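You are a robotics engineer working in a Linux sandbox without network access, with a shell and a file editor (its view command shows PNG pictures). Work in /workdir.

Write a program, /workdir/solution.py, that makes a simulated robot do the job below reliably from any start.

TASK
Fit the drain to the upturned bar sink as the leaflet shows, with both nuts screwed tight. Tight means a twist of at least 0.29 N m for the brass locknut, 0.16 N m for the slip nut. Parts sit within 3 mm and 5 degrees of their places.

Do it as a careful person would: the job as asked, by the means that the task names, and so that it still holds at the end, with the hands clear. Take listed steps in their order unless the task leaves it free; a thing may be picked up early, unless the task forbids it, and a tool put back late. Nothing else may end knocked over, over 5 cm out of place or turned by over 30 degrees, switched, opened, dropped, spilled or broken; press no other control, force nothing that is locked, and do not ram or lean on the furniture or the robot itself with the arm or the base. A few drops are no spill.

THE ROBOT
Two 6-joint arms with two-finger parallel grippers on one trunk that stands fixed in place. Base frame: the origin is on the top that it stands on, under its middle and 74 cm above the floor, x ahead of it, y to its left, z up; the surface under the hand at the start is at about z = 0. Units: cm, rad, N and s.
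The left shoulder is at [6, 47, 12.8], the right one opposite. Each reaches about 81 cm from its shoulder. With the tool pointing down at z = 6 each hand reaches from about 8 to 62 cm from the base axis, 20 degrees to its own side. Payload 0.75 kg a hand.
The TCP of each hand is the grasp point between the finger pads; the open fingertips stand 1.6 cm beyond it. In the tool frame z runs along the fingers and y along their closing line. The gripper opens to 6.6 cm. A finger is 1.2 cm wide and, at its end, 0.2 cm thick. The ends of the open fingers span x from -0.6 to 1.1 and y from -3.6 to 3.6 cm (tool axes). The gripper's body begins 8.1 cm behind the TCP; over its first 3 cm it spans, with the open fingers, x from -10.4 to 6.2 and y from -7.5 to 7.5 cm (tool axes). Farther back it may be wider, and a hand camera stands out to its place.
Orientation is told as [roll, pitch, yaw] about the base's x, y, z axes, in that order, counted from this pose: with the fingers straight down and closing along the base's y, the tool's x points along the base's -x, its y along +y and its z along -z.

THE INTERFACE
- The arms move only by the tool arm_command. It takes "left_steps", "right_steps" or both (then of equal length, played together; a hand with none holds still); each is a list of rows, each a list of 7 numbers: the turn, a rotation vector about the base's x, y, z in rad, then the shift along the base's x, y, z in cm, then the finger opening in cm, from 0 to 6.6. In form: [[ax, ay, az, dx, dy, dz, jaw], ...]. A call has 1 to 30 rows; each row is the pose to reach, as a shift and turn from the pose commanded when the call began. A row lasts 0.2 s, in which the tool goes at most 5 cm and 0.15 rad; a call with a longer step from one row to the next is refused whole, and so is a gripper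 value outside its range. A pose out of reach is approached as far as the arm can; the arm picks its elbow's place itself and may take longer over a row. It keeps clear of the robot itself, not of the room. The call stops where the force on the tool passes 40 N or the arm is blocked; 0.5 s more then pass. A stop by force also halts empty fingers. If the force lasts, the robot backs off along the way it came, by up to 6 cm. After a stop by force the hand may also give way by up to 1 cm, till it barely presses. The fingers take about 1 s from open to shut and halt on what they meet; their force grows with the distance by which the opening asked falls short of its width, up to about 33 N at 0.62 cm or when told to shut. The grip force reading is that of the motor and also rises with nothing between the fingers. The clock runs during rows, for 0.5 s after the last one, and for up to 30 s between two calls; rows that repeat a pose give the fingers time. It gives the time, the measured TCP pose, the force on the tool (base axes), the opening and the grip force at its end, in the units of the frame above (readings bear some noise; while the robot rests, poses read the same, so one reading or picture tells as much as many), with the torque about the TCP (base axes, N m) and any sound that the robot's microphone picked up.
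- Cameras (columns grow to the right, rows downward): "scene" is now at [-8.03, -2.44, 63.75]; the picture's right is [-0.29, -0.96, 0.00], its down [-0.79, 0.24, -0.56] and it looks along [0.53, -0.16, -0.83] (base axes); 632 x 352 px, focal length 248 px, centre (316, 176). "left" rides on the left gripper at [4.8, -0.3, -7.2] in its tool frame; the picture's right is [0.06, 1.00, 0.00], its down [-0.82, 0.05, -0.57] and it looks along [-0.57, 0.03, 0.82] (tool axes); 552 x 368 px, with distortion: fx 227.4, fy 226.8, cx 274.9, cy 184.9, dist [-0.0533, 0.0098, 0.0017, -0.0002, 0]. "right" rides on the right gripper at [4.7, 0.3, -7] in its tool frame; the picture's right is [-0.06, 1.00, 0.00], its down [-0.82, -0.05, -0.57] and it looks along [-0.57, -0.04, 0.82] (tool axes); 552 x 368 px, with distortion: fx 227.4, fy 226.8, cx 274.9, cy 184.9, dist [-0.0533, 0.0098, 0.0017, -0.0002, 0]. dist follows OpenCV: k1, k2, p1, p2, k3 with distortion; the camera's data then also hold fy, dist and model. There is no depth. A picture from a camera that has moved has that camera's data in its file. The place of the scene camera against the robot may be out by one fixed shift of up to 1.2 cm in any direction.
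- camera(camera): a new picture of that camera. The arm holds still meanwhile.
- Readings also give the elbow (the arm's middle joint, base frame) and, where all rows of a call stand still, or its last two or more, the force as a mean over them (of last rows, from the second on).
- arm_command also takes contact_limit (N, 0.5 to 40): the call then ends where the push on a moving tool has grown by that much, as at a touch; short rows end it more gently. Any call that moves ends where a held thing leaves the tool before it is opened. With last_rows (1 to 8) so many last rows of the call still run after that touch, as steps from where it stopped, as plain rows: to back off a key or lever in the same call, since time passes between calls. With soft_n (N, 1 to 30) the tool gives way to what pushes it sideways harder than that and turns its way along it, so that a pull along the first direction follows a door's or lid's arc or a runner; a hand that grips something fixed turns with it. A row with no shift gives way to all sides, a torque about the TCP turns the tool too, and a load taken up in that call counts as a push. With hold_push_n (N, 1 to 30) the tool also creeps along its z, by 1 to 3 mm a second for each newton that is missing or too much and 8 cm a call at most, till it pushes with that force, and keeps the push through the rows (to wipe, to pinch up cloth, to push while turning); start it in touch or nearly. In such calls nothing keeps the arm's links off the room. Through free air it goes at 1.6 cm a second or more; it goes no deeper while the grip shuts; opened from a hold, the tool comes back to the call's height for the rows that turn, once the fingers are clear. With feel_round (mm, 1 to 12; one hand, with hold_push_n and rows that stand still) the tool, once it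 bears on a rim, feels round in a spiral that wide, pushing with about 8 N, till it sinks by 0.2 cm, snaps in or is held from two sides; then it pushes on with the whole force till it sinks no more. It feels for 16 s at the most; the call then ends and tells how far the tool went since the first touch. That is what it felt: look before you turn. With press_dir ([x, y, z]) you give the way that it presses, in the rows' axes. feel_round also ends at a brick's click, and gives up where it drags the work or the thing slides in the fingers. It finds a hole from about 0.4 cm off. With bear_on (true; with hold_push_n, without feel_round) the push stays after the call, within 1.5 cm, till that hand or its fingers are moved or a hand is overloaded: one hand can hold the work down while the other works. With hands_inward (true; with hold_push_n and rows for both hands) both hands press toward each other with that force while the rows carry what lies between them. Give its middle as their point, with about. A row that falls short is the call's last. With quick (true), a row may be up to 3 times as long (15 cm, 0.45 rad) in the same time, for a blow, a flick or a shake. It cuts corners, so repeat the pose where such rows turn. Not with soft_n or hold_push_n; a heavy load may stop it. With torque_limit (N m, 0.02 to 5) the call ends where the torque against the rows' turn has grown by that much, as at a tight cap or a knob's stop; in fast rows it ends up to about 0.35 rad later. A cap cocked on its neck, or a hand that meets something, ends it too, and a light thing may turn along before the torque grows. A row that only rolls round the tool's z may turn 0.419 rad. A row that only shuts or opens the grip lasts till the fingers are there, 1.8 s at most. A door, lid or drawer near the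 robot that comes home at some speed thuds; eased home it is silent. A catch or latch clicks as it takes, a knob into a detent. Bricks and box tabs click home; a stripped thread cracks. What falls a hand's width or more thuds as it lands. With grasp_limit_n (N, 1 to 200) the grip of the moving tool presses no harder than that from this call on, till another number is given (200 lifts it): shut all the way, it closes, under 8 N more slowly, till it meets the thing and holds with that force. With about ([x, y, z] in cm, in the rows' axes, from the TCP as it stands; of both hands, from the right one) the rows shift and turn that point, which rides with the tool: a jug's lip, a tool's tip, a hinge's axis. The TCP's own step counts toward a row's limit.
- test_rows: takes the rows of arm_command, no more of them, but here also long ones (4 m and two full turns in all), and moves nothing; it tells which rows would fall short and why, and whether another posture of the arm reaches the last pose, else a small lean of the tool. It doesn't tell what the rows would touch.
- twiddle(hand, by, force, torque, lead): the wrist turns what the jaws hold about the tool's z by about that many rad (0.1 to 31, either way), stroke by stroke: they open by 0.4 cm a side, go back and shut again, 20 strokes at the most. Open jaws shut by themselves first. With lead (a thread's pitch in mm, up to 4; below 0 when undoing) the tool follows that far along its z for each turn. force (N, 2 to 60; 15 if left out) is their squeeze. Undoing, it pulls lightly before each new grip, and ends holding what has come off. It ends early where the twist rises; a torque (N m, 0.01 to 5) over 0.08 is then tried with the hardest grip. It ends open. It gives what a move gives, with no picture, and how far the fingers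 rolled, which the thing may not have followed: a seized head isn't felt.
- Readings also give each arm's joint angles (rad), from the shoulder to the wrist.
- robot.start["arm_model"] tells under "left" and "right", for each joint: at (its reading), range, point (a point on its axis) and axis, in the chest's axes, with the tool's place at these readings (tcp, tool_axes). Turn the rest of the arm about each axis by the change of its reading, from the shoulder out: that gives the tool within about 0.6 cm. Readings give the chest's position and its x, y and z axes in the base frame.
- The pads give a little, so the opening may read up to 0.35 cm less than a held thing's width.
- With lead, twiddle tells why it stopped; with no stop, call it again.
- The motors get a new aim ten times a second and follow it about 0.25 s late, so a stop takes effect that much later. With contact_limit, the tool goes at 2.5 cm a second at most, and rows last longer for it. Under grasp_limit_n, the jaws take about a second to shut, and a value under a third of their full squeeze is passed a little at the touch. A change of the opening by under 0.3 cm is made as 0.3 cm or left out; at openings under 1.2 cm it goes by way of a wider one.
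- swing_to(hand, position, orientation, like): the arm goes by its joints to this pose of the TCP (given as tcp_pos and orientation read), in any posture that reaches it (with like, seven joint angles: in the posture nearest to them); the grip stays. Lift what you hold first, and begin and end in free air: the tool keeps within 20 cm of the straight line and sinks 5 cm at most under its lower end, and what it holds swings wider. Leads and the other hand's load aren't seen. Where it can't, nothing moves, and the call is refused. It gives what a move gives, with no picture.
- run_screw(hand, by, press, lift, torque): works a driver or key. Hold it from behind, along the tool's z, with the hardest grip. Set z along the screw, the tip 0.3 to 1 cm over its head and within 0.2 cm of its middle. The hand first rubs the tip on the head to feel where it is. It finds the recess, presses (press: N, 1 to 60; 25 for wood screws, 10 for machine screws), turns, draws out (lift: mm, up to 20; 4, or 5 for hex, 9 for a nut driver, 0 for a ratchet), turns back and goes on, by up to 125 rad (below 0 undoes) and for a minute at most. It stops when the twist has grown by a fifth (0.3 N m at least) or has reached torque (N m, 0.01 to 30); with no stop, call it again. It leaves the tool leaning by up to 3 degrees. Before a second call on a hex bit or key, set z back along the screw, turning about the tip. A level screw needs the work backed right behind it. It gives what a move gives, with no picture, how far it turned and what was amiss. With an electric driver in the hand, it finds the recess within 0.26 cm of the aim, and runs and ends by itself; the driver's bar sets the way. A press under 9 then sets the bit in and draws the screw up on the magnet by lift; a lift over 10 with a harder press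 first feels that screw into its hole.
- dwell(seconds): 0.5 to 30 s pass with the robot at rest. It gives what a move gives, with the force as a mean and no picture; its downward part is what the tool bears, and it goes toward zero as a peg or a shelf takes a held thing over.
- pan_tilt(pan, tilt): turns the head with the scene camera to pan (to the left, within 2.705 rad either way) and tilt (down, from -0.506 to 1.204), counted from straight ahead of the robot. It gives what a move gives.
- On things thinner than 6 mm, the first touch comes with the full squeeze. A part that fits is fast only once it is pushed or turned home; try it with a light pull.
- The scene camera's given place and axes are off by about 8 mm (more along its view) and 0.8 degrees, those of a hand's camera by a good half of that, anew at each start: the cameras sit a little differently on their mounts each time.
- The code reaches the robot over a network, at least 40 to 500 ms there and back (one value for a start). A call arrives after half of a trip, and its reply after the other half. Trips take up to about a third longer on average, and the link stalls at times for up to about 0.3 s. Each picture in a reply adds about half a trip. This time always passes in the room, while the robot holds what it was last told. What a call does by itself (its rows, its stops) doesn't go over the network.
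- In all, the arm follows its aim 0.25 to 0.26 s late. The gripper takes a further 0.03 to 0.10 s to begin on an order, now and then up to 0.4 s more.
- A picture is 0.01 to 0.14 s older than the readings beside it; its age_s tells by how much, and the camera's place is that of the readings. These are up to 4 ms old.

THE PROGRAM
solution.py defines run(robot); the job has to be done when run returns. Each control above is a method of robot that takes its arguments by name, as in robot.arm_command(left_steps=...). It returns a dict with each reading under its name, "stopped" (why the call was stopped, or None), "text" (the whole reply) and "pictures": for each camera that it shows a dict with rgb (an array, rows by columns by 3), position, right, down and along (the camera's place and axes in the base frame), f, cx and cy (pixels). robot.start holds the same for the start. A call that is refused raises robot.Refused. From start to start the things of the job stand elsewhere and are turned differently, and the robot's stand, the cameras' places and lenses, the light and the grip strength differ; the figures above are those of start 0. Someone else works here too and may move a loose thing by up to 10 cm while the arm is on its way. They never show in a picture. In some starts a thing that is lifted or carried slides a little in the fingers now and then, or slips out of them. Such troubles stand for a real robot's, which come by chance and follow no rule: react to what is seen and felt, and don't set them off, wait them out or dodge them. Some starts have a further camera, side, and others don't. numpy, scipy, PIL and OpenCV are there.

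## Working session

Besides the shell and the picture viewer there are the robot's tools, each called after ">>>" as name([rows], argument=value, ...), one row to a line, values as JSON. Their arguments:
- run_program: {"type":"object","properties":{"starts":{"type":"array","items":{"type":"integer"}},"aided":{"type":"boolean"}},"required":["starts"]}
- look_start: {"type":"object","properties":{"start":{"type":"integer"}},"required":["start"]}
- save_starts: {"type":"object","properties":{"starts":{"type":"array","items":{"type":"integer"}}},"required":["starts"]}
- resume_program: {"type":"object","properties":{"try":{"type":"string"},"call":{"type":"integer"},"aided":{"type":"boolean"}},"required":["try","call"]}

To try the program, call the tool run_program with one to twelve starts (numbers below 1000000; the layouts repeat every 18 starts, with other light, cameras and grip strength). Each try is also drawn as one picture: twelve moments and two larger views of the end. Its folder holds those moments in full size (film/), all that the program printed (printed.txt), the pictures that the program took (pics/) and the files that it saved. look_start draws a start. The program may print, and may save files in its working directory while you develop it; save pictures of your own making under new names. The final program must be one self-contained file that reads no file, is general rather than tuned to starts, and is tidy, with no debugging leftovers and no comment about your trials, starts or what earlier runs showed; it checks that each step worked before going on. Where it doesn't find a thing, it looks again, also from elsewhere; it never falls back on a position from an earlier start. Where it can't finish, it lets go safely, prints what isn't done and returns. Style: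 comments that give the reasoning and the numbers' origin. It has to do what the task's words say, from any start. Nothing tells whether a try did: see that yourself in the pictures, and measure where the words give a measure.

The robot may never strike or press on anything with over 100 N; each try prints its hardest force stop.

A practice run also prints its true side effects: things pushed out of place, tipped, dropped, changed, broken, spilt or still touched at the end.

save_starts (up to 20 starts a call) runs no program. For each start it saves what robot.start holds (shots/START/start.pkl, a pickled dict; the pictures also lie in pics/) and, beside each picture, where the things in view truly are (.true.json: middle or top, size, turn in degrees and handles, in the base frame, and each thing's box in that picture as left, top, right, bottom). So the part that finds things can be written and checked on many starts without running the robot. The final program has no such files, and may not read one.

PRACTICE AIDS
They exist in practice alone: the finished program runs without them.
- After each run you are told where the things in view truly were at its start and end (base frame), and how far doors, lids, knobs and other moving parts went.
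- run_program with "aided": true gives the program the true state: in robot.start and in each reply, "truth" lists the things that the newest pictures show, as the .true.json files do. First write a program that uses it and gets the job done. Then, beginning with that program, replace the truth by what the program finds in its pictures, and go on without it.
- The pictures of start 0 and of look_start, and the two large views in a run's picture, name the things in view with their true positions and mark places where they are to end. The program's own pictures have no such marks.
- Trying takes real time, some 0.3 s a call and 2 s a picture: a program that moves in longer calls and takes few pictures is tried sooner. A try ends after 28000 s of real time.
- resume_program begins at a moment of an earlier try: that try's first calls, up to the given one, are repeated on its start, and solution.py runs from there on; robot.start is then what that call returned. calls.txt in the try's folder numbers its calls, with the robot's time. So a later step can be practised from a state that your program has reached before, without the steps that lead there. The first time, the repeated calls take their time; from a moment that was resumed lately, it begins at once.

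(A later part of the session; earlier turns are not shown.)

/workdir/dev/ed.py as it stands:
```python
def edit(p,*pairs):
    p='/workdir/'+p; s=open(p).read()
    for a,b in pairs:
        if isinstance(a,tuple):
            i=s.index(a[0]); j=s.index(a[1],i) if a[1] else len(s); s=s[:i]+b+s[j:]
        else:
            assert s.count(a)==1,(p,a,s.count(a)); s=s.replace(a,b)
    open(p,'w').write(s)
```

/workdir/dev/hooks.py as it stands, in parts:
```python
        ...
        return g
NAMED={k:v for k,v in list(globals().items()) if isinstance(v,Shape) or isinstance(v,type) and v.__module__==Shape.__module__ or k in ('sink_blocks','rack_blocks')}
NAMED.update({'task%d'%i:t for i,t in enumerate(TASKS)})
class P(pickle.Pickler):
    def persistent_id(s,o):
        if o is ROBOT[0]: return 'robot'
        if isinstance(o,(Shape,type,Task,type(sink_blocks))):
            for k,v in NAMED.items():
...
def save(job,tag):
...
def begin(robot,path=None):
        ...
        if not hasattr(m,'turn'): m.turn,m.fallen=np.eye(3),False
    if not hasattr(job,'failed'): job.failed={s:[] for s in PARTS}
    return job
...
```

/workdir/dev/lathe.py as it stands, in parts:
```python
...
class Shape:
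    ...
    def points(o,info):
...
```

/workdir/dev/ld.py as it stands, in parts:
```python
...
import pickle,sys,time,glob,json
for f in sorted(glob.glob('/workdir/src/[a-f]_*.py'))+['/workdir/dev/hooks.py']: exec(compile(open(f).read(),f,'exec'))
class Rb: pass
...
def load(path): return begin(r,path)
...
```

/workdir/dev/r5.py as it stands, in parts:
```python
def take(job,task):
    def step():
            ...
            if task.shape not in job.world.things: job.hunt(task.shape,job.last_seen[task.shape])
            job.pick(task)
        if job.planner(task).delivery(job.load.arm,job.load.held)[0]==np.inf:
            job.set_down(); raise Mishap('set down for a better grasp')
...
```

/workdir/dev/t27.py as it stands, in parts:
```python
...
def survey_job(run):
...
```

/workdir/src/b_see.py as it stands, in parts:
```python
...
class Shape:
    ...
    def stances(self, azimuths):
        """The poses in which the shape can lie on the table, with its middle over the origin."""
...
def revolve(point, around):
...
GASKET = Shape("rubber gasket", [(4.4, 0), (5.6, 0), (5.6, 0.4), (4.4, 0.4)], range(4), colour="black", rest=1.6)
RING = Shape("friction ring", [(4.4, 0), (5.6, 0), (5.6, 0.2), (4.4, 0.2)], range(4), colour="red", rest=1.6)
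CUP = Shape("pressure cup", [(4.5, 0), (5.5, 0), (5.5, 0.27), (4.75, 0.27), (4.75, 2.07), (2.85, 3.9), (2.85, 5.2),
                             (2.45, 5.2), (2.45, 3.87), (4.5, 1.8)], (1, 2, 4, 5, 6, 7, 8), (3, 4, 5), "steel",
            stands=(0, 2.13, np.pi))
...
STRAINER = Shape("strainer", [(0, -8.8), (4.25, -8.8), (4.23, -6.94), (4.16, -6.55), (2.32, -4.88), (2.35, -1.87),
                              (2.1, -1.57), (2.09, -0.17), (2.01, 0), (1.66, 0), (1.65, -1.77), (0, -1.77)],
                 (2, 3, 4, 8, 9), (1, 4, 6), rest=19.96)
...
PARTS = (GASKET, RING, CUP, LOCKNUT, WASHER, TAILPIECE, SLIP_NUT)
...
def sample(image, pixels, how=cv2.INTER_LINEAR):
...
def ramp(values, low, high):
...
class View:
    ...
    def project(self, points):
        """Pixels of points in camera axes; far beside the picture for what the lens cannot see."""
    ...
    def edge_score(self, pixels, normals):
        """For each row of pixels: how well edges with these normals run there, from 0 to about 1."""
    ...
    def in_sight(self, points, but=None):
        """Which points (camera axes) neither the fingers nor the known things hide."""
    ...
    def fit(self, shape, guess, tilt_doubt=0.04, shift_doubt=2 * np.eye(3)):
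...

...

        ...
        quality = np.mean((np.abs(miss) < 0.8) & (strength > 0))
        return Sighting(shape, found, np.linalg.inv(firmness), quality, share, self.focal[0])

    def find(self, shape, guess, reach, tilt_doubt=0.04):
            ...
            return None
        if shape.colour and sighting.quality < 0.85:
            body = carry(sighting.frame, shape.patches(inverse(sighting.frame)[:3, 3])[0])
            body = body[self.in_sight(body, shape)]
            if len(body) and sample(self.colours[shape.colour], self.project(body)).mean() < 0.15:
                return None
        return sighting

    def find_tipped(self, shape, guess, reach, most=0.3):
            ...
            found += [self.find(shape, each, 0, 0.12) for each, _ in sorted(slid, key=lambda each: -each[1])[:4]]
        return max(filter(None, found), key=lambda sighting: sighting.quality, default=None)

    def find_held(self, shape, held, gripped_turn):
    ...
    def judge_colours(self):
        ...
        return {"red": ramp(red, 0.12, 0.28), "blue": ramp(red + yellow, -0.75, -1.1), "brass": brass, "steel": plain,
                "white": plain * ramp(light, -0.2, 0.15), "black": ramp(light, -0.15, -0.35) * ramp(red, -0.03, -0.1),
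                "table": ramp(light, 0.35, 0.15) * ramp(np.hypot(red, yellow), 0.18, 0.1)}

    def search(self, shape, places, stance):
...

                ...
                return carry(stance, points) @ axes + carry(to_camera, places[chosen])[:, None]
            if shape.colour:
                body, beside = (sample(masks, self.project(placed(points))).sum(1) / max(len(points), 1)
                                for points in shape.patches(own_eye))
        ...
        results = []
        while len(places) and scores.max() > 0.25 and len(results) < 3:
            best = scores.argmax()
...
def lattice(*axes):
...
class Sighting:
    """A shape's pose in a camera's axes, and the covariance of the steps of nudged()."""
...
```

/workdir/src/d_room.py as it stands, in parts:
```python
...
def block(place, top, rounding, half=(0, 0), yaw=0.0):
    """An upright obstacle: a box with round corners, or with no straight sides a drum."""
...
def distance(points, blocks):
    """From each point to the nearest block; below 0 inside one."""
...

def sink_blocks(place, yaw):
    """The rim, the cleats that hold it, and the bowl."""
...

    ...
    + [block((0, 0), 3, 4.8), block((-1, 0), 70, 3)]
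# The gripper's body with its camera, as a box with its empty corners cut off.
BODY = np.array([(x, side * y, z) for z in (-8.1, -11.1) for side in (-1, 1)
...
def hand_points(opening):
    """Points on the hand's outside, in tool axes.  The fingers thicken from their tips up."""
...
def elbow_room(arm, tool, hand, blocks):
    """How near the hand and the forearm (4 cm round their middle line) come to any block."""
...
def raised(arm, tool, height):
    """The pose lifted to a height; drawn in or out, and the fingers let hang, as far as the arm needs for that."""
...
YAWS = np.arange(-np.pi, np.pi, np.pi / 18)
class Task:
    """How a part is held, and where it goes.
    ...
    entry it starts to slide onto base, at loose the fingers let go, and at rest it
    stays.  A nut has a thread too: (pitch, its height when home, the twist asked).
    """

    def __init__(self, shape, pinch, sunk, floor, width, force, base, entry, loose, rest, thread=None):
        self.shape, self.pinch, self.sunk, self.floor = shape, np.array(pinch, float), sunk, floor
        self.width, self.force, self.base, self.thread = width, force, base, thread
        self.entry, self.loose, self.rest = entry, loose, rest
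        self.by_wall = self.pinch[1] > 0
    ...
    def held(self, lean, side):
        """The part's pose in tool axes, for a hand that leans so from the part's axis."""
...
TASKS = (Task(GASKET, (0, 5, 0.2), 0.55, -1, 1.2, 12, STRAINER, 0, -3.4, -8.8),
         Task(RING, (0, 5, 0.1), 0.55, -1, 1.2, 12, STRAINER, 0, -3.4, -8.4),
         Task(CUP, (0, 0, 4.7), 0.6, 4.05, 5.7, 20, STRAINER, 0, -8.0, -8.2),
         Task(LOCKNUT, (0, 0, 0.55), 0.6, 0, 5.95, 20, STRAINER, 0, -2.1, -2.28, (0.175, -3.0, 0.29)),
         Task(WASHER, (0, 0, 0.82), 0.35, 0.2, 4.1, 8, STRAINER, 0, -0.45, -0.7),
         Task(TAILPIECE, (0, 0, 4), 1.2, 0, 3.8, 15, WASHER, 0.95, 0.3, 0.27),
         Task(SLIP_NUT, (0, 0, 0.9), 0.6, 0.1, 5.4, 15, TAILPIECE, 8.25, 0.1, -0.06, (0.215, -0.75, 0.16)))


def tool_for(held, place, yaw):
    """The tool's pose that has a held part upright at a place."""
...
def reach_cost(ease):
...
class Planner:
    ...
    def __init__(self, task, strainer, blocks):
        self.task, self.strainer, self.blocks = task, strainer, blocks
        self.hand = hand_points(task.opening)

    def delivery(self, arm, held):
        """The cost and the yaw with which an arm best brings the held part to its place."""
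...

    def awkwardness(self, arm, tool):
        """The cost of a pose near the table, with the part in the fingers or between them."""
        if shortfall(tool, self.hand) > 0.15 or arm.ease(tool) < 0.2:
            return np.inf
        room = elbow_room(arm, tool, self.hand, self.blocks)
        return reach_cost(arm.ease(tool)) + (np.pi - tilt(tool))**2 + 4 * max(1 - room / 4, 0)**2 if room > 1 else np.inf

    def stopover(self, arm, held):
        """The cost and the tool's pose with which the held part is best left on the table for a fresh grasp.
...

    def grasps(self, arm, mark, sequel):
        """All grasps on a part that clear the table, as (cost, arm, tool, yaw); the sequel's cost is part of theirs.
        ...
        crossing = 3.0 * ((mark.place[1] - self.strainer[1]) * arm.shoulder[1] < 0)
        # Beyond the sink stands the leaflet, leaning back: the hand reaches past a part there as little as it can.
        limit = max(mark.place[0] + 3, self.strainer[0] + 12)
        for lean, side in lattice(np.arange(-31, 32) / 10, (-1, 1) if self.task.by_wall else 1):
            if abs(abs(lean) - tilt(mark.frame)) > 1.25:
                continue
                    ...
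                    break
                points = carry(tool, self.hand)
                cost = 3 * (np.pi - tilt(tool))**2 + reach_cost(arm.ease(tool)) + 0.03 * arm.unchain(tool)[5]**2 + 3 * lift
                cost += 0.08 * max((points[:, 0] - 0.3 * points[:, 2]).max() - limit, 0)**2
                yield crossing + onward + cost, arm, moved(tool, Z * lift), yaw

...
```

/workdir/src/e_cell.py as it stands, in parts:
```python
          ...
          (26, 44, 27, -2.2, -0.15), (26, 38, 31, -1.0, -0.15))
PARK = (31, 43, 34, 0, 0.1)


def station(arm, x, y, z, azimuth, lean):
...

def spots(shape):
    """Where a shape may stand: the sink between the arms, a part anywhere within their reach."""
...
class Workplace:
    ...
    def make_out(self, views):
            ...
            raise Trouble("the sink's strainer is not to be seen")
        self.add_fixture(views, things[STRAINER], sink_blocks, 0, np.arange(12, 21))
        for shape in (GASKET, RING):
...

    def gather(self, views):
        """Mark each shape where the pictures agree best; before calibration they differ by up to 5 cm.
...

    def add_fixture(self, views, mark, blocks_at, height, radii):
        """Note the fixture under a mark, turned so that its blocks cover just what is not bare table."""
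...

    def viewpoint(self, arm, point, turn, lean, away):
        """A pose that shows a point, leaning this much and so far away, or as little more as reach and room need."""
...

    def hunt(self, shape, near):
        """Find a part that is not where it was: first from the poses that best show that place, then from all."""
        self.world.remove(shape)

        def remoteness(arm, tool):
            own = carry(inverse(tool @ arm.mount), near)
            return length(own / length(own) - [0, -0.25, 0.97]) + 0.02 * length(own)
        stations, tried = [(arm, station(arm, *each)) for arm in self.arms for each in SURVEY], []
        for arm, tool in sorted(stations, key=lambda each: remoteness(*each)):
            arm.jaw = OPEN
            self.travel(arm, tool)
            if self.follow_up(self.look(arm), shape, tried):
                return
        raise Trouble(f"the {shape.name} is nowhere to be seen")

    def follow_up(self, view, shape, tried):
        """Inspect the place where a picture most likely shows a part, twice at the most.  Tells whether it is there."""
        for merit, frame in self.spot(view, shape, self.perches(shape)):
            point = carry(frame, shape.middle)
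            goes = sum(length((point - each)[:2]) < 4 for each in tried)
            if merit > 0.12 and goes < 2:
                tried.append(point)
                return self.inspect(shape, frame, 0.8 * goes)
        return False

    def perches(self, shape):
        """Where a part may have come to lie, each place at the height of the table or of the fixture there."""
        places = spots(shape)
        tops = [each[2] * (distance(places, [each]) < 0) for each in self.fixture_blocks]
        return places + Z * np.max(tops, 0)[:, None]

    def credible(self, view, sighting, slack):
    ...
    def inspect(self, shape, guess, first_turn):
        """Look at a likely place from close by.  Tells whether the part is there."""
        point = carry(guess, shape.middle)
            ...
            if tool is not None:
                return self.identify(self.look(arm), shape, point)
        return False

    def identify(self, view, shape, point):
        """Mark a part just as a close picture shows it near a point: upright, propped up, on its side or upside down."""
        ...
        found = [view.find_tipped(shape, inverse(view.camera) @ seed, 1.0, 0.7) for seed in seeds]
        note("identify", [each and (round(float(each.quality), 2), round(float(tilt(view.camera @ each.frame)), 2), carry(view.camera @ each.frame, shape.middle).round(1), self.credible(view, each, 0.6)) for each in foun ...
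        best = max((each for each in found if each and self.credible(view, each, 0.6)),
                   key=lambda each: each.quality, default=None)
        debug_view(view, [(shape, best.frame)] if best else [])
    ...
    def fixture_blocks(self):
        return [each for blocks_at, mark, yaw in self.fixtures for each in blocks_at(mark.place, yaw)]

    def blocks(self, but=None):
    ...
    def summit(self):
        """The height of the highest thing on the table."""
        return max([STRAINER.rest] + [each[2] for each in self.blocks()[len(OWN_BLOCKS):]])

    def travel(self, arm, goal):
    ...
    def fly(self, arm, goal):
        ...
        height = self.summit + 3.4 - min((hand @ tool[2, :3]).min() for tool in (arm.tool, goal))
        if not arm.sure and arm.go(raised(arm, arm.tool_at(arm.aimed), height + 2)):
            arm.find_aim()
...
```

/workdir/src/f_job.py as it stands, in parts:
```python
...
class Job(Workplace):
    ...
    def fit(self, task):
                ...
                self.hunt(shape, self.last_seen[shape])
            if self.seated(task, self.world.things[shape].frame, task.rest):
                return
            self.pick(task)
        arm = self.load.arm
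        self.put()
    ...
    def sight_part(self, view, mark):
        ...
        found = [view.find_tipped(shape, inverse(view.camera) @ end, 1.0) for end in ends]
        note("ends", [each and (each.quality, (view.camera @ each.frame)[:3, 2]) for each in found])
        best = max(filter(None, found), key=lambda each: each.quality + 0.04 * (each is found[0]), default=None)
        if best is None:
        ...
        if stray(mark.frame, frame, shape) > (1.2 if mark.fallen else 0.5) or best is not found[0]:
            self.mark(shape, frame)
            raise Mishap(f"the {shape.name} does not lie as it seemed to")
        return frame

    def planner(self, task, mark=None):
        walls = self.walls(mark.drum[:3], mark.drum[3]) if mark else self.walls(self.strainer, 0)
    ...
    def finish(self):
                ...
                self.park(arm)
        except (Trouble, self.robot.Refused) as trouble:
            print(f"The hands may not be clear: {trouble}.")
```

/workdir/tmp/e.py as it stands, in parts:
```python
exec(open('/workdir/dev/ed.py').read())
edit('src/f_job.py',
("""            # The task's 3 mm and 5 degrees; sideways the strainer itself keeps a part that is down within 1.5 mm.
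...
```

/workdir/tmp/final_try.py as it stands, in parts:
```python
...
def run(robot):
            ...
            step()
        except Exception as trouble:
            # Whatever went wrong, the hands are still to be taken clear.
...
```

View /workdir/tmp/m.png

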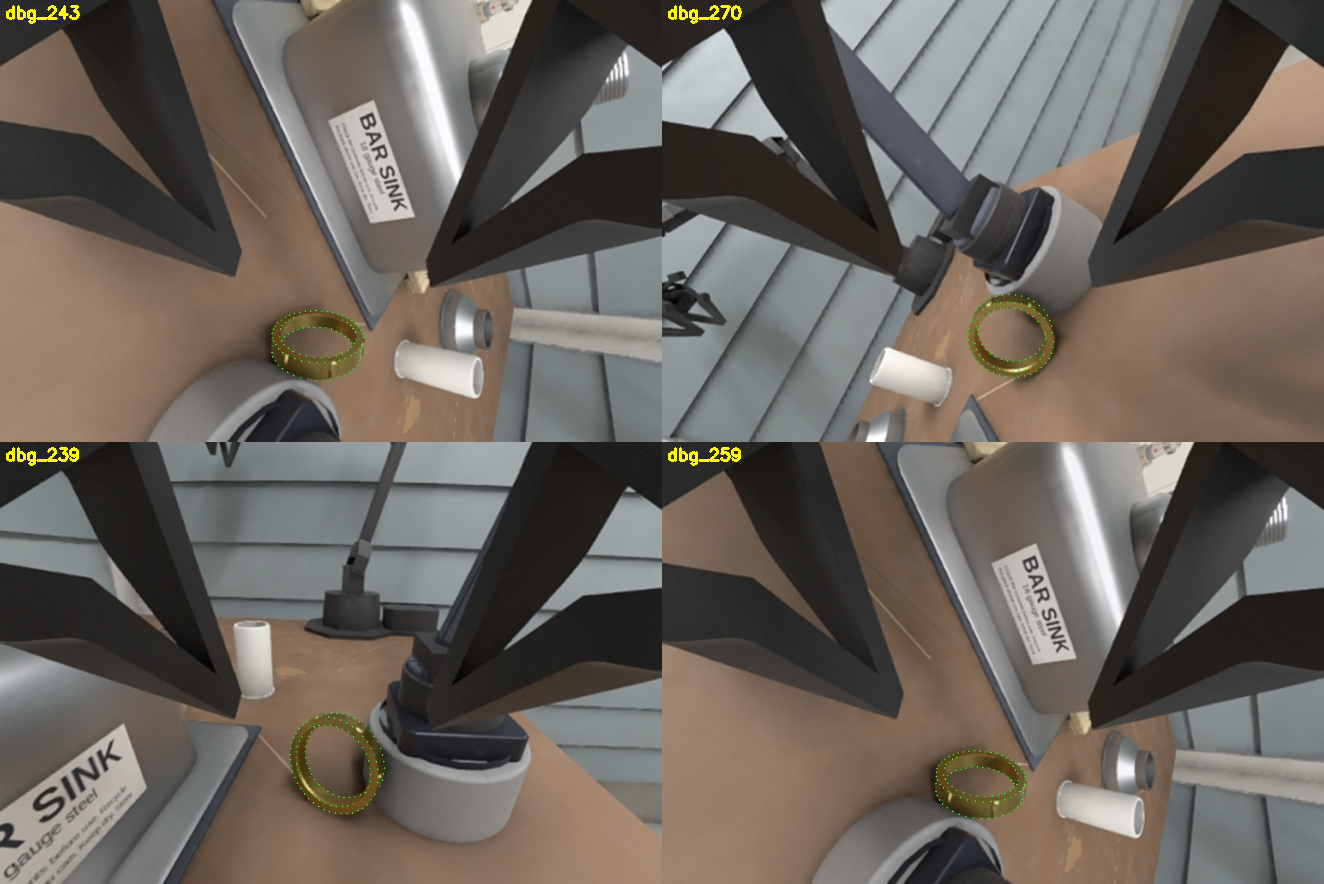

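```bash
cd /workdir; cp -r src src_024; python3 - <<'E'
exec(open('/workdir/dev/ed.py').read())
edit('src/b_see.py',
('''        return Sighting(shape, found, np.linalg.inv(firmness), quality, share, self.focal[0])
''','''        sighting = Sighting(shape, found, np.linalg.inv(firmness), quality, share, self.focal[0])
        # Over 0.5 for a part that is really there; edges that fit by chance seldom run the right way as well.
        sighting.conviction = self.edge_score(self.project(carry(found, own)), normals) * quality * min(1, share / 0.7)
        return sighting
'''),
('''        if shape.colour and sighting.quality < 0.85:
''','''        if shape.colour:
'''),
('''.mean() < 0.15:
                return None
''','''.mean() < 0.15:
                sighting.conviction /= 2
                return sighting if sighting.quality > 0.85 else None
'''),
('''        return max(filter(None, found), key=lambda sighting: sighting.quality, default=None)
''','''        return max(filter(None, found), key=lambda sighting: sighting.conviction, default=None)
'''),
('ramp(light, -0.2, 0.15), "black"','ramp(light, -0.45, -0.05), "black"'),
('scores.max() > 0.25 and len(results) < 3:','scores.max() > 0.25 and len(results) < (3 if tilt(stance) else 7):'),
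)
edit('src/d_room.py',
(('def sink_blocks','# The gripper\'s body with'),'''def sink_blocks(yaw):
    """The rim, the cleats that hold it, and the bowl."""
    return [block(0 * Z, 0.6, 0.3, (13.1, 14.5), yaw), block(0 * Z, 2.1, 0, (5, 17.3), yaw),
            block(0 * Z, 11.5, 2, (8.3, 10), yaw)]


def rack_blocks(yaw):
    """The bar on which a ring lies, and its two feet."""
    feet = [block(spin(Z * yaw) @ X * 4.5 * side, 1.6, 0, (0.8, 3), yaw) for side in (-1, 1)]
    return [block(0 * Z, 1.6, 0, (6.7, 1.7), yaw)] + feet


def leaflet_blocks(x, y, yaw):
    """An A3 sheet that leans back from its foot by 27 degrees, as a flight of steps."""
    return [block([x, y, 0] + spin(Z * yaw) @ X * (10 + 1.1 * k), 4.5 * (k + 1), 0, (10 - 1.1 * k, 21), yaw)
            for k in range(6)]


# The arms' feet and turrets; the foot and pole of the head, with the centimetre that the robot keeps from them.
OWN_BLOCKS = [block((6, side * 47), top, radius) for side in (-1, 1) for top, radius in ((1.6, 10.5), (17, 7.2))] \\
    + [block((0, 0), 6, 5.8), block((0, 0), 13, 4.8), block((-1, 0), 70, 3.5)]
'''),
('''    stays.  A nut has a thread too: (pitch, its height when home, the twist asked).
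''','''    stays.  A nut has a thread too: (pitch, its height when home, the twist asked).
    Fingers that lean from the part's axis by more than most_lean would run into it.
'''),
('entry, loose, rest, thread=None):','entry, loose, rest, thread=None, most_lean=np.pi):'),
('self.entry, self.loose, self.rest = entry, loose, rest','self.entry, self.loose, self.rest, self.most_lean = entry, loose, rest, most_lean'),
('20, STRAINER, 0, -8.0, -8.2),','20, STRAINER, 0, -8.0, -8.2, most_lean=1.65),'),
('''(0.215, -0.75, 0.16)))
''','''(0.215, -0.75, 0.16)))
# An upturned cup hides its neck under its flange, so it is taken by that and laid on its side first.
CUP_BY_FLANGE = Task(CUP, (0, 5, 0.13), 0.9, -1, 1.1, 25, STRAINER, 0, -8.0, -8.2)
'''),
('''        self.hand = hand_points(task.opening)

''','''        self.hand, self.clearings = hand_points(task.opening), {}

'''),
(('    def stopover','    def grasps'),'''    def clearings_for(self, arm):
        """A few free places on the table within easy reach of an arm."""
        if arm not in self.clearings:
            places = lattice(np.arange(12, self.strainer[0] + 12, 2), np.arange(14, 56, 2) * np.sign(arm.shoulder[1]), 0)
            merits = np.minimum(distance(places, self.blocks), 12) - 0.5 * np.abs(length((places - arm.shoulder)[:, :2]) - 32)
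            self.clearings[arm] = []
            for _ in range(4):
                self.clearings[arm].append(places[merits.argmax()])
                merits[length(places - self.clearings[arm][-1]) < 9] = -np.inf
        return self.clearings[arm]

    def stopover(self, arm, held):
        """The cost and the tool's pose with which the held part is best left on the table for a fresh grasp.

        The hand can turn a part by about a right angle there, so a nut that is upside down is stood on its edge.
        """
        best, shape = (np.inf, None), self.task.shape
        for stance in shape.stances(YAWS[::3]):
            # Getting nearer to upright counts for more than any ease of the move.
            slant = 5 * tilt(stance)
            for yaw in (0, np.pi) if tilt(stance) % np.pi else YAWS[::3]:
                tool = grasp_on(stance, held, yaw)
                # A ring that hangs above the fingertips is let fall the last few millimetres.
                tool = moved(tool, Z * (0.05 if tilt(stance) else min(shortfall(tool, self.hand) + 0.05, 1)))
                if shortfall(tool, self.hand) > 0.15:
                    continue
                for place in self.clearings_for(arm):
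                    cost = slant + (np.pi - tilt(tool))**2
                    if cost < best[0]:
                        cost += self.awkwardness(arm, moved(tool, place))
                        cost += 3 * max(shape.radius + 3 - distance(place[None], self.blocks)[0], 0)
                    if cost < best[0] and 1 < tilt(stance) < 2.5:
                        fresh = grasp_on(moved(stance, place), self.task.held(min(tilt(stance) - 0.5, 1.3), 1), 0)
                        cost += min(self.awkwardness(arm, fresh), 3)
                    if cost < best[0]:
                        best = cost, moved(tool, place)
        return best

'''),
(('    def awkwardness','    def clearings_for'),'''    def awkwardness(self, arm, tool):
        """The cost of a pose near the table, for the arm's reach and the room round it."""
        if arm.ease(tool) < 0.2:
            return np.inf
        room = elbow_room(arm, tool, self.hand, self.blocks)
        return reach_cost(arm.ease(tool)) + 4 * max(1 - room / 4, 0)**2 if room > 1 else np.inf

'''),
('''        # Beyond the sink stands the leaflet, leaning back: the hand reaches past a part there as little as it can.
        limit = max(mark.place[0] + 3, self.strainer[0] + 12)
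''',''),
('if abs(abs(lean) - tilt(mark.frame)) > 1.25:','if abs(abs(lean) - tilt(mark.frame)) > 1.25 or abs(lean) > self.task.most_lean:'),
('''                points = carry(tool, self.hand)
''',''),
('''                cost += 0.08 * max((points[:, 0] - 0.3 * points[:, 2]).max() - limit, 0)**2
''',''),
)
edit('src/e_cell.py',
(('        self.add_fixture(views, things[STRAINER]','    def gather'),'''        self.add_fixture(views, things[STRAINER], map(sink_blocks, HALF_TURN), circles(np.arange(12, 21), 0))
        # The leaflet stands somewhere behind the sink, and faces the robot.
        feet = lattice(np.arange(14, 24), np.arange(-45, 46, 1.5), np.linspace(-0.1, 0.1, 5))
        self.add_fixture(views, things[STRAINER], (leaflet_blocks(*foot) for foot in feet),
                         lattice(np.arange(14, 28), np.arange(-66, 67, 1.5), 0))
        for shape in (GASKET, RING):
            if shape in things:
                self.add_fixture(views, things[shape], map(rack_blocks, HALF_TURN), circles((2.2, 3, 3.7, 6.3), 1.3))

'''),
(('    def add_fixture','    def viewpoint'),'''    def add_fixture(self, views, mark, choices, points):
        """Note what stands by a mark: of some sets of blocks, the one that covers just the points that are not bare table."""
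        covered = np.zeros(len(points))
        for view in views:
            own = carry(inverse(view.camera), points + mark.place * [1, 1, 0])
            covered += view.in_sight(own) * (0.5 - sample(view.colours["table"], view.project(own)))
        blocks = max(choices, key=lambda blocks: covered @ np.clip(0.5 - distance(points, blocks), 0, 1))
        self.fixtures.append((mark, blocks))

'''),
('''PARK = (31, 43, 34, 0, 0.1)
''','''PARK = (31, 43, 34, 0, 0.1)
HALF_TURN = np.arange(0, np.pi, np.pi / 36)
'''),
('''def spots(shape):''','''def circles(radii, height):
    return np.vstack([revolve((radius, height), YAWS) for radius in radii])


def spots(shape):'''),
('''        return [each for blocks_at, mark, yaw in self.fixtures for each in blocks_at(mark.place, yaw)]
''','''        return [each + block(mark.place, 0, 0) for mark, blocks in self.fixtures for each in blocks]
'''),
('''        """The height of the highest thing on the table."""
        return max([STRAINER.rest] + [each[2] for each in self.blocks()[len(OWN_BLOCKS):]])
''','''        """The height of the highest thing that the hands pass over."""
        return max([STRAINER.rest] + [mark.top for mark in self.world.things.values()])
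'''),
(('    def hunt','    def perches'),'''    def hunt(self, shape, near):
        """Find a part that is not where it was: first from the poses that best show that place, then from all.

        Only when none of them has shown it beyond doubt will a fainter likeness do.
        """
        self.world.remove(shape)

        def remoteness(arm, tool):
            own = carry(inverse(tool @ arm.mount), near)
            return length(own / length(own) - [0, -0.25, 0.97]) + 0.02 * length(own)
        stations = [(arm, station(arm, *each)) for arm in self.arms for each in SURVEY]
        for least, tried in ((CONVINCING, []), (0.3, [])):
            for arm, tool in sorted(stations, key=lambda each: remoteness(*each)):
                arm.jaw = OPEN
                self.travel(arm, tool)
                if self.follow_up(self.look(arm), shape, tried, least):
                    return
        raise Trouble(f"the {shape.name} is nowhere to be seen")

    def follow_up(self, view, shape, tried, least=CONVINCING):
        """Inspect the place where a picture most likely shows a part, twice at the most.  Tells whether it is there."""
        for merit, frame in self.spot(view, shape, self.perches(shape)):
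            point = carry(frame, shape.middle)
            goes = sum(length((point - each)[:2]) < 4 for each in tried)
            if merit > 0.12 and goes < 2:
                tried.append(point)
                close = self.inspect(shape, frame, 0.8 * goes)
                return close is not None and self.identify(close, shape, point, least)
        return False

'''),
('HALF_TURN = np','CONVINCING = 0.48\nHALF_TURN = np'),
('''        """Look at a likely place from close by.  Tells whether the part is there."""''','''        """A close picture of a likely place, if a hand can get there."""'''),
('''                return self.identify(self.look(arm), shape, point)
        return False

    def identify(self, view, shape, point):''','''                return self.look(arm)
        return None

    def identify(self, view, shape, point, least):'''),
('(round(float(each.quality), 2), round(float(tilt(view.camera @ each.frame)), 2)','(round(float(each.conviction), 2), round(float(tilt(view.camera @ each.frame)), 2)'),
('''        best = max((each for each in found if each and self.credible(view, each, 0.6)),
                   key=lambda each: each.quality, default=None)''','''        best = max((each for each in found if each and each.conviction > least and self.credible(view, each, 0.6)),
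                   key=lambda each: each.conviction, default=None)'''),
('''        if not arm.sure and arm.go(raised(''','''        if not arm.sure and distance(carry(arm.tool, hand), OWN_BLOCKS).min() < 1:
            # Where the robot has stopped the hand next to its own body, it allows no move but one away from that.
            steps = [moved(arm.tool, step) for step in circles([2.5], 1)]
            arm.go(max(steps, key=lambda tool: elbow_room(arm, tool, hand, blocks)))
        if not arm.sure and arm.go(raised('''),
)
edit('src/f_job.py',
('''            if self.seated(task, self.world.things[shape].frame, task.rest):
                return
            self.pick(task)
''','''            frame = self.world.things[shape].frame
            if self.seated(task, frame, task.rest):
                return
            self.pick(CUP_BY_FLANGE if shape is CUP and tilt(frame) > 2.6 else task)
'''),
('(each.quality, (view.camera @ each.frame)[:3, 2])','(each.conviction, (view.camera @ each.frame)[:3, 2])'),
('key=lambda each: each.quality + 0.04 * (each is found[0])','key=lambda each: each.conviction + 0.04 * (each is found[0])'),
('''        self.mark(shape, frame)
        arm.nudge(moved(tool, above), stride=1.0)
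''','''        self.mark(shape, frame)
        tool = moved(tool, -1.5 * tool[:3, 2])
        for each in (tool, moved(tool, above)):
            arm.nudge(each, stride=1.0)
'''),
('except (Trouble, self.robot.Refused) as trouble:','except Exception as trouble:'),
)
edit('dev/hooks.py',
(" or k in ('sink_blocks','rack_blocks')}","}\nNAMED.update(sink_blocks='sink_blocks',rack_blocks='rack_blocks',flange=CUP_BY_FLANGE)"),
("(Shape,type,Task,type(sink_blocks))","(Shape,type,Task)"),
("    if not hasattr(job,'failed')","    job.fixtures=[f if len(f)==2 else (f[1],globals()[f[0]](f[2])) for f in job.fixtures]\n    if not hasattr(job,'failed')"),
)
edit('dev/r5.py',("            job.pick(task)\n        if job.planner(task).delivery","            job.pick(CUP_BY_FLANGE if task.shape is CUP and tilt(job.world.things[CUP].frame)>2.6 else task)\n        if job.planner(job.load.task).delivery"))
E
cat > dev/t48.py <<'E'
__name__='m'
exec(open('/workdir/dev/t27.py').read())
for run in sys.argv[1:]:
    job,views,truth=survey_job(run); ev={}
    L=[t for a in job.arms for t in (a.reply.get('truth') or []) if 'leaflet' in t['name']]
    def note(*a):
        if a[0]=='gather': ev[a[1]]=a[2]
    t0=time.time(); job.make_out(views); T=job.world.things
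    b=job.fixtures[1][1][0]
    print(run,' '.join('%s %.2f/%d/%.1f'%(sh.name[-4:],ev.get(sh.name,0),sum(T[sh] in v.sightings for v in views),length(T[sh].place-truth.get(sh,T[sh].place))) if sh in T else sh.name+' MISSING' for sh in (STRAINER,)+PARTS),
      'leaf',L and ((b[:2]+job.strainer[:2]-L[0]['centre'][:2]).round(1),round(np.degrees(b[6])-L[0]['yaw']-90)),'%.0fs'%(time.time()-t0),flush=True)
    job.world.views=views; ROBOT[0].calls=0
    os.makedirs('/workdir/runs/off',exist_ok=True); os.chdir('/workdir/runs/off'); save(job,run); os.chdir('/workdir')
E
export OMP_NUM_THREADS=1 OPENBLAS_NUM_THREADS=1
(python3 dev/t48.py 024_start115 024_start114 024_start116 024_start117 024_start118 024_start119 > tmp/a.txt 2>&1 &  python3 dev/t48.py 024_start12{0,1,2,3,4,5} > tmp/b.txt 2>&1; wait); cat tmp/a.txt tmp/b.txt
```

```text
024_start115 iner 0.77/8/0.2 sket 1.90/5/0.2 ring 2.81/6/0.3  cup 1.76/8/0.5 knut 0.42/3/0.5 sher 2.43/13/0.5 iece 0.55/4/0.4  nut 0.76/4/0.5 leaf (array([0.9, 0.3]), -1) 41s
024_start114 iner 0.53/9/0.1 sket 1.29/7/1.0 ring 2.49/8/1.1  cup 1.63/11/0.9 knut 0.47/5/0.2 sher 0.43/5/0.2 iece 2.16/6/0.7  nut 2.85/5/1.3 leaf (array([ 1.1, -0.8]), -1) 43s
024_start116 iner 0.79/9/0.1 sket 1.52/9/0.5 ring 2.79/8/0.6  cup 1.51/8/0.4 knut 0.46/4/0.2 sher 0.59/5/0.2 iece 1.60/7/0.3  nut 2.30/5/0.8 leaf (array([0.1, 1.2]), 3) 41s
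024_start117 iner 1.74/9/0.1 sket 1.42/9/0.2 ring 3.66/8/0.2  cup 2.37/12/0.2 knut 0.78/5/0.0 sher 1.39/6/0.1 iece 2.69/4/0.1  nut 2.41/4/0.1 leaf (array([ 0.5, -0.8]), 1) 41s
024_start118 iner 1.61/10/0.1 sket 2.16/8/0.3 ring 2.94/7/0.3  cup 1.70/10/0.3 knut 1.23/6/0.3 sher 0.70/5/0.1 iece 3.40/5/0.2  nut 2.40/6/0.4 leaf (array([0.5, 0.5]), 1) 46s
024_start119 iner 0.96/9/0.1 sket 2.07/9/0.3 ring 3.39/9/0.4  cup 1.58/7/0.4 knut 0.89/5/0.5 sher 1.24/4/0.1 iece 0.90/5/0.4  nut 2.12/5/0.4 leaf (array([0.2, 0.3]), 2) 50s
024_start120 iner 1.08/10/0.0 sket 0.98/8/0.5 ring 3.32/10/0.6  cup 2.48/11/0.6 knut 0.89/4/0.4 sher 1.62/4/0.4 iece 1.96/5/0.6  nut 2.82/5/0.7 leaf (array([ 0.9, -1.3]), -2) 41s
024_start121 iner 1.08/7/0.1 sket 1.55/5/0.2 ring 3.30/7/0.2  cup 1.54/8/0.2 knut 0.61/4/0.0 sher 1.23/8/0.1 iece 2.16/7/0.1  nut 0.91/3/0.2 leaf (array([ 0.4, -0.2]), -2) 44s
024_start122 iner 1.30/10/0.0 sket 1.34/9/0.6 ring 3.61/8/0.7  cup 1.89/8/0.3 knut 0.81/7/0.3 sher 0.50/5/0.3 iece 2.65/5/0.1  nut 2.88/5/0.8 leaf (array([ 0.1, -0.1]), 1) 47s
024_start123 iner 1.04/9/0.1 sket 1.94/6/0.7 ring 2.97/8/0.7  cup 1.64/9/0.7 knut 1.07/5/0.7 sher 1.33/5/0.7 iece 1.36/8/0.7  nut 1.82/5/0.7 leaf (array([ 0.8, -1. ]), 4) 46s
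024_start124 iner 0.74/9/0.1 sket 1.57/8/0.2 ring 3.17/7/0.1  cup 2.07/10/0.3 knut 0.46/6/0.6 sher 2.00/6/0.5 iece 2.90/8/0.5  nut 2.70/5/0.3 leaf (array([0.6, 0.2]), 0) 47s
024_start125 iner 1.29/7/0.0 sket 2.01/9/0.7 ring 3.76/8/0.7  cup 1.56/7/0.3 knut 1.69/5/0.2 sher 0.56/4/0.3 iece 2.88/4/0.2  nut 1.83/5/0.8 leaf (array([ 0.3, -0.7]), 0) 47s
```

```bash
cd /workdir; python3 - <<'E'
exec(open('/workdir/dev/ed.py').read())
edit('src/d_room.py',('4.5 * (k + 1), 0, (10 - 1.1 * k, 21), yaw)','4.5 * (k + 1), 0.8, (10 - 1.1 * k, 21), yaw)'))
E
cat > dev/t49.py <<'E'
exec(open('/workdir/dev/ld.py').read())
def note(*a): pass
for run in sys.argv[1:]:
    job=load('off/ck_%s.pkl'%run); out=[]; t=time.time()
    for b in job.fixtures[1][1]: b[3]=0.8
    for task in TASKS:
        mark=job.world.things[task.shape]; p=job.planner(task,mark)
        c,arm,held,yaw,op=p.best_grasp(job.arms,mark,p.delivery,[])
        keep=job.fixtures; job.fixtures=keep[:1]+keep[2:]; q=job.planner(task,mark); c0=q.best_grasp(job.arms,mark,q.delivery,[])[0]; job.fixtures=keep
        out.append('%s %s %.1f/%.1f l%.1f'%(task.shape.name[-4:],arm.side[0],c,c0,np.arctan2(*inverse(held)[::2, 2] * [1, -1])))
        job.world.add(task.shape,job.strainer+Z*task.rest,(1,1,1))
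    print(run[-3:],' | '.join(out),'%.0fs'%(time.time()-t),flush=True)
E
export OMP_NUM_THREADS=1 OPENBLAS_NUM_THREADS=1
(python3 dev/t49.py 024_start11{4,5,6,7,8,9} 024_start12{0,1,2,3,4,5} > tmp/a.txt 2>&1 &  python3 dev/t27.py 024_start115 024_start119 024_start121 023_start104 023_start107 023_start110 > tmp/b.txt 2>&1; wait); cat tmp/a.txt; cut -c1-150 tmp/b.txt
```

```text
114 sket l 1.2/1.2 l0.1 | ring l 1.3/1.2 l0.1 |  cup r 0.2/0.2 l0.2 | knut r 0.7/0.7 l-0.3 | sher r 0.1/0.1 l0.1 | iece r 0.1/0.1 l0.2 |  nut l 0.5/0.5 l0.4 31s
115 sket l 1.1/1.1 l0.0 | ring l 1.3/1.2 l0.1 |  cup r 1.2/1.2 l0.6 | knut r 1.2/1.2 l0.5 | sher r 1.2/1.2 l0.5 | iece r 1.2/1.2 l0.6 |  nut l 0.0/0.0 l0.1 28s
116 sket l 1.2/1.2 l0.1 | ring l 1.2/1.2 l0.0 |  cup r 0.3/0.3 l0.3 | knut r 1.0/1.0 l-0.4 | sher r 0.2/0.2 l0.2 | iece r 0.3/0.3 l0.3 |  nut l 0.5/0.5 l0.4 36s
117 sket l 1.2/1.2 l0.1 | ring l 1.3/1.3 l0.1 |  cup r 0.3/0.3 l0.3 | knut r 1.0/1.0 l-0.3 | sher r 0.1/0.1 l0.2 | iece r 0.3/0.3 l0.2 |  nut l 0.8/0.8 l0.4 38s
118 sket l 1.2/1.2 l0.0 | ring l 1.3/1.3 l0.1 |  cup r 0.4/0.4 l0.3 | knut r 0.3/0.3 l0.2 | sher r 0.3/0.3 l0.2 | iece r 0.4/0.4 l0.3 |  nut l 0.8/0.8 l0.5 29s
119 sket l 1.6/1.6 l0.3 | ring l 1.6/1.6 l0.3 |  cup r 0.1/0.1 l0.2 | knut r 0.3/0.3 l0.1 | sher r 0.0/0.0 l0.1 | iece r 0.1/0.1 l0.2 |  nut l 1.3/1.3 l0.6 24s
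120 sket l 1.4/1.4 l0.2 | ring l 1.4/1.4 l0.2 |  cup r 0.0/0.0 l0.1 | knut r 0.2/0.2 l-0.1 | sher r 0.0/0.0 l0.0 | iece r 0.0/0.0 l0.0 |  nut l 1.2/1.2 l0.6 30s
121 sket l 1.2/1.2 l-0.1 | ring l 1.3/1.3 l0.1 |  cup r 0.5/0.5 l0.4 | knut r 1.0/1.0 l-0.3 | sher r 0.3/0.3 l0.3 | iece r 0.5/0.5 l0.4 |  nut l 0.6/0.6 l-0.3 30s
122 sket l 1.3/1.3 l0.1 | ring l 1.3/1.3 l0.2 |  cup r 0.3/0.3 l0.3 | knut r 0.2/0.2 l0.1 | sher r 0.2/0.2 l0.1 | iece r 0.2/0.2 l0.2 |  nut l 0.6/0.6 l0.4 31s
123 sket l 1.1/1.1 l0.0 | ring l 1.4/1.2 l0.0 |  cup r 0.8/0.8 l0.5 | knut r 0.8/0.8 l0.4 | sher r 0.5/0.5 l0.4 | iece r 0.8/0.8 l0.5 |  nut l 0.3/0.3 l0.3 25s
124 sket l 1.2/1.2 l0.1 | ring l 1.3/1.3 l0.2 |  cup r 0.6/0.6 l0.4 | knut r 0.4/0.4 l0.2 | sher r 0.1/0.1 l0.2 | iece r 0.3/0.3 l0.3 |  nut l 0.9/0.9 l0.5 29s
125 sket l 1.4/1.4 l0.2 | ring l 1.3/1.3 l0.2 |  cup r 0.0/0.0 l0.1 | knut r 0.1/0.1 l-0.1 | sher r 1.8/1.8 l-0.4 | iece r 0.0/0.0 l0.1 |  nut l 1.0/1.0 l0.5 26s
024_start115
   rubber gasket  true 1.90 [(0.56, [39.0, 40.0, 2.0], 0.28)] [0.34, 0.8, 0.7, 0.81]
   friction ring  true 2.81 [(0.5, [24.0, 41.0, 2.0], 0.42)] [0.84, 0.73, 0.35, 0.51, 0.83, 0.71]
   pressure cup   true 1.80 [(0.13, [2.0, 2.0, 3.0], 0.15)] [0.25, 0.34, 0.68, 0.74, 0.38, 0.68]
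   locknut        true 0.46 [(0.18, [41.0, 66.0, -4.0], 0.24)] [0.38, 0.26, 0.39, 0.32]
   sealing washer true 2.29 [(0.04, [40.0, 61.0, 1.0], 0.07)] [0.34, 0.35, 0.53, 0.49, 0.41, 0.32, 0.36, 0.62, 0.61, 0.61]
   tailpiece      true 0.63 [(0.04, [3.0, 10.0, -2.0], 0.08)] [0.37, 0.09, 0.58, 0.36, 0.18]
   slip nut       true 0.72 [(0.29, [12.0, -24.0, 2.0], 0.24)] [0.64, 0.56]
   32 s
024_start119
   rubber gasket  true 2.14 [(0.48, [44.0, 21.0, -0.0], 0.19)] [0.45, 0.54, 0.66, 0.47, 0.72, 0.41, 0.37, 0.14, 0.37]
   friction ring  true 3.42 [(0.57, [31.0, 21.0, 0.0], 0.17)] [0.63, 0.51, 0.88, 0.86, 0.4, 0.84, 0.63]
   pressure cup   true 1.58 [(0.11, [1.0, 2.0, 2.0], 0.12)] [0.51, 0.39, 0.68, 0.63, 0.56]
   locknut        true 0.89 [(0.11, [53.0, -31.0, 1.0], 0.13)] [0.35, 0.68, 0.56]
   sealing washer true 1.25 [(0.04, [44.0, 32.0, 3.0], 0.19)] [0.53, 0.44, 0.62, 0.63]
   tailpiece      true 0.90 [(0.08, [44.0, 42.0, -4.0], 0.1)] [0.08, 0.31, 0.59, 0.21, 0.35, 0.58, 0.35]
   slip nut       true 2.12 [(0.11, [32.0, -32.0, 1.0], 0.19)] [0.87, 0.75, 0.67, 0.6]
   37 s
024_start121
   rubber gasket  true 1.56 [(0.57, [33.0, 33.0, 2.0], 0.43)] [0.73, 0.71, 0.69, 0.19]
   friction ring  true 3.35 [(0.39, [18.0, 33.0, 1.0], 0.36)] [0.9, 0.86, 0.65, 0.84, 0.61, 0.5, 0.22]
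   pressure cup   true 1.54 [(0.13, [4.0, -4.0, 1.0], 0.14)] [0.43, 0.38, 0.56, 0.57, 0.48, 0.58]
   locknut        true 0.62 [(0.05, [31.0, -33.0, 3.0], 0.22)] [0.33, 0.4, 0.33, 0.27, 0.4]
   sealing washer true 1.38 [(0.01, [65.0, -25.0, 1.0], 0.05)] [0.62, 0.6, 0.52, 0.57, 0.18]
   tailpiece      true 2.16 [(0.33, [20.0, -21.0, 1.0], 0.01)] [0.33, 0.6, 0.19, 0.23, 0.72, 0.29, 0.26, 0.3, 0.59, 0.22, 0.27, 0.4, 0.56, 0.09, 0.32,
   slip nut       true 0.92 [(0.19, [10.0, -33.0, 3.0], 0.22)] [0.47, 0.5, 0.67]
   32 s
023_start104
   rubber gasket  true 1.42 [(0.64, [39.0, 27.0, 2.0], 0.42)] [0.32, 0.62, 0.59, 0.73, 0.23]
   friction ring  true 3.73 [(0.43, [23.0, 29.0, 1.0], 0.35)] [0.77, 0.36, 0.87, 0.83, 0.51, 0.85, 0.36, 0.59, 0.31]
   pressure cup   true 1.94 [(0.1, [-1.0, -1.0, -2.0], 0.13)] [0.41, 0.33, 0.69, 0.61, 0.64, 0.4, 0.5]
   locknut        true 0.60 [(0.01, [38.0, 24.0, 1.0], 0.04)] [0.24, 0.46, 0.33, 0.47]
   sealing washer true 0.80 [(0.02, [32.0, -43.0, 4.0], 0.13)] [0.47, 0.39, 0.23, 0.33, 0.51]
   tailpiece      true 3.28 [(0.26, [29.0, 46.0, 3.0], 0.29)] [0.25, 0.08, 0.79, 0.88, 0.87, 0.73, 0.72]
   slip nut       true 2.76 [(0.57, [35.0, -44.0, -3.0], 0.3)] [0.69, 0.64, 0.68, 0.83, 0.84]
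   35 s
023_start107
   rubber gasket  true 2.25 [(0.51, [37.0, 21.0, 3.0], 0.31)] [0.52, 0.48, 0.57, 0.74, 0.5, 0.55, 0.57]
   friction ring  true 3.97 [(0.53, [22.0, 22.0, 3.0], 0.35)] [0.77, 0.87, 0.81, 0.72, 0.75, 0.75, 0.56]
   pressure cup   true 1.77 [(0.13, [-1.0, -0.0, -2.0], 0.09)] [0.66, 0.47, 0.72, 0.42, 0.64]
   locknut        true 1.84 [(0.13, [37.0, -30.0, 3.0], 0.21)] [0.3, 0.64, 0.64, 0.68, 0.69]
   sealing washer true 0.63 [(0.03, [28.0, 37.0, -2.0], 0.16)] [0.53, 0.31, 0.38, 0.32]
   tailpiece      true 2.98 [(0.11, [31.0, 33.0, -1.0], 0.2)] [0.89, 0.15, 0.84, 0.39, 0.82, 0.16, 0.9, 0.17]
   slip nut       true 2.17 [(0.2, [23.0, -44.0, 2.0], 0.16)] [0.69, 0.74, 0.68, 0.78, 0.23, 0.17]
   33 s
023_start110
   rubber gasket  true 1.16 [(0.52, [35.0, 26.0, -0.0], 0.2)] [0.35, 0.59, 0.53, 0.6, 0.22]
   friction ring  true 3.30 [(0.39, [19.0, 27.0, 1.0], 0.2)] [0.84, 0.72, 0.86, 0.81, 0.41, 0.64, 0.31]
   pressure cup   true 1.18 [(0.19, [1.0, 1.0, 2.0], 0.18)] [0.63, 0.45, 0.76]
   locknut        true 0.29 [(0.23, [21.0, -38.0, 3.0], 0.29)] [0.32, 0.35, 0.26]
   sealing washer true 1.04 [(0.06, [45.0, -5.0, 3.0], 0.03)] [0.55, 0.56, 0.4, 0.51]
   tailpiece      true 4.11 [(0.55, [26.0, 41.0, 3.0], 0.38)] [0.52, 0.52, 0.28, 0.18, 0.68, 0.23, 0.11, 0.15, 0.6, 0.23, 0.55, 0.52, 0.29, 0.31, 0.28
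   slip nut       true 2.66 [(0.32, [21.0, -24.0, 3.0], 0.14)] [0.73, 0.62, 0.62, 0.75, 0.89]
   32 s
```

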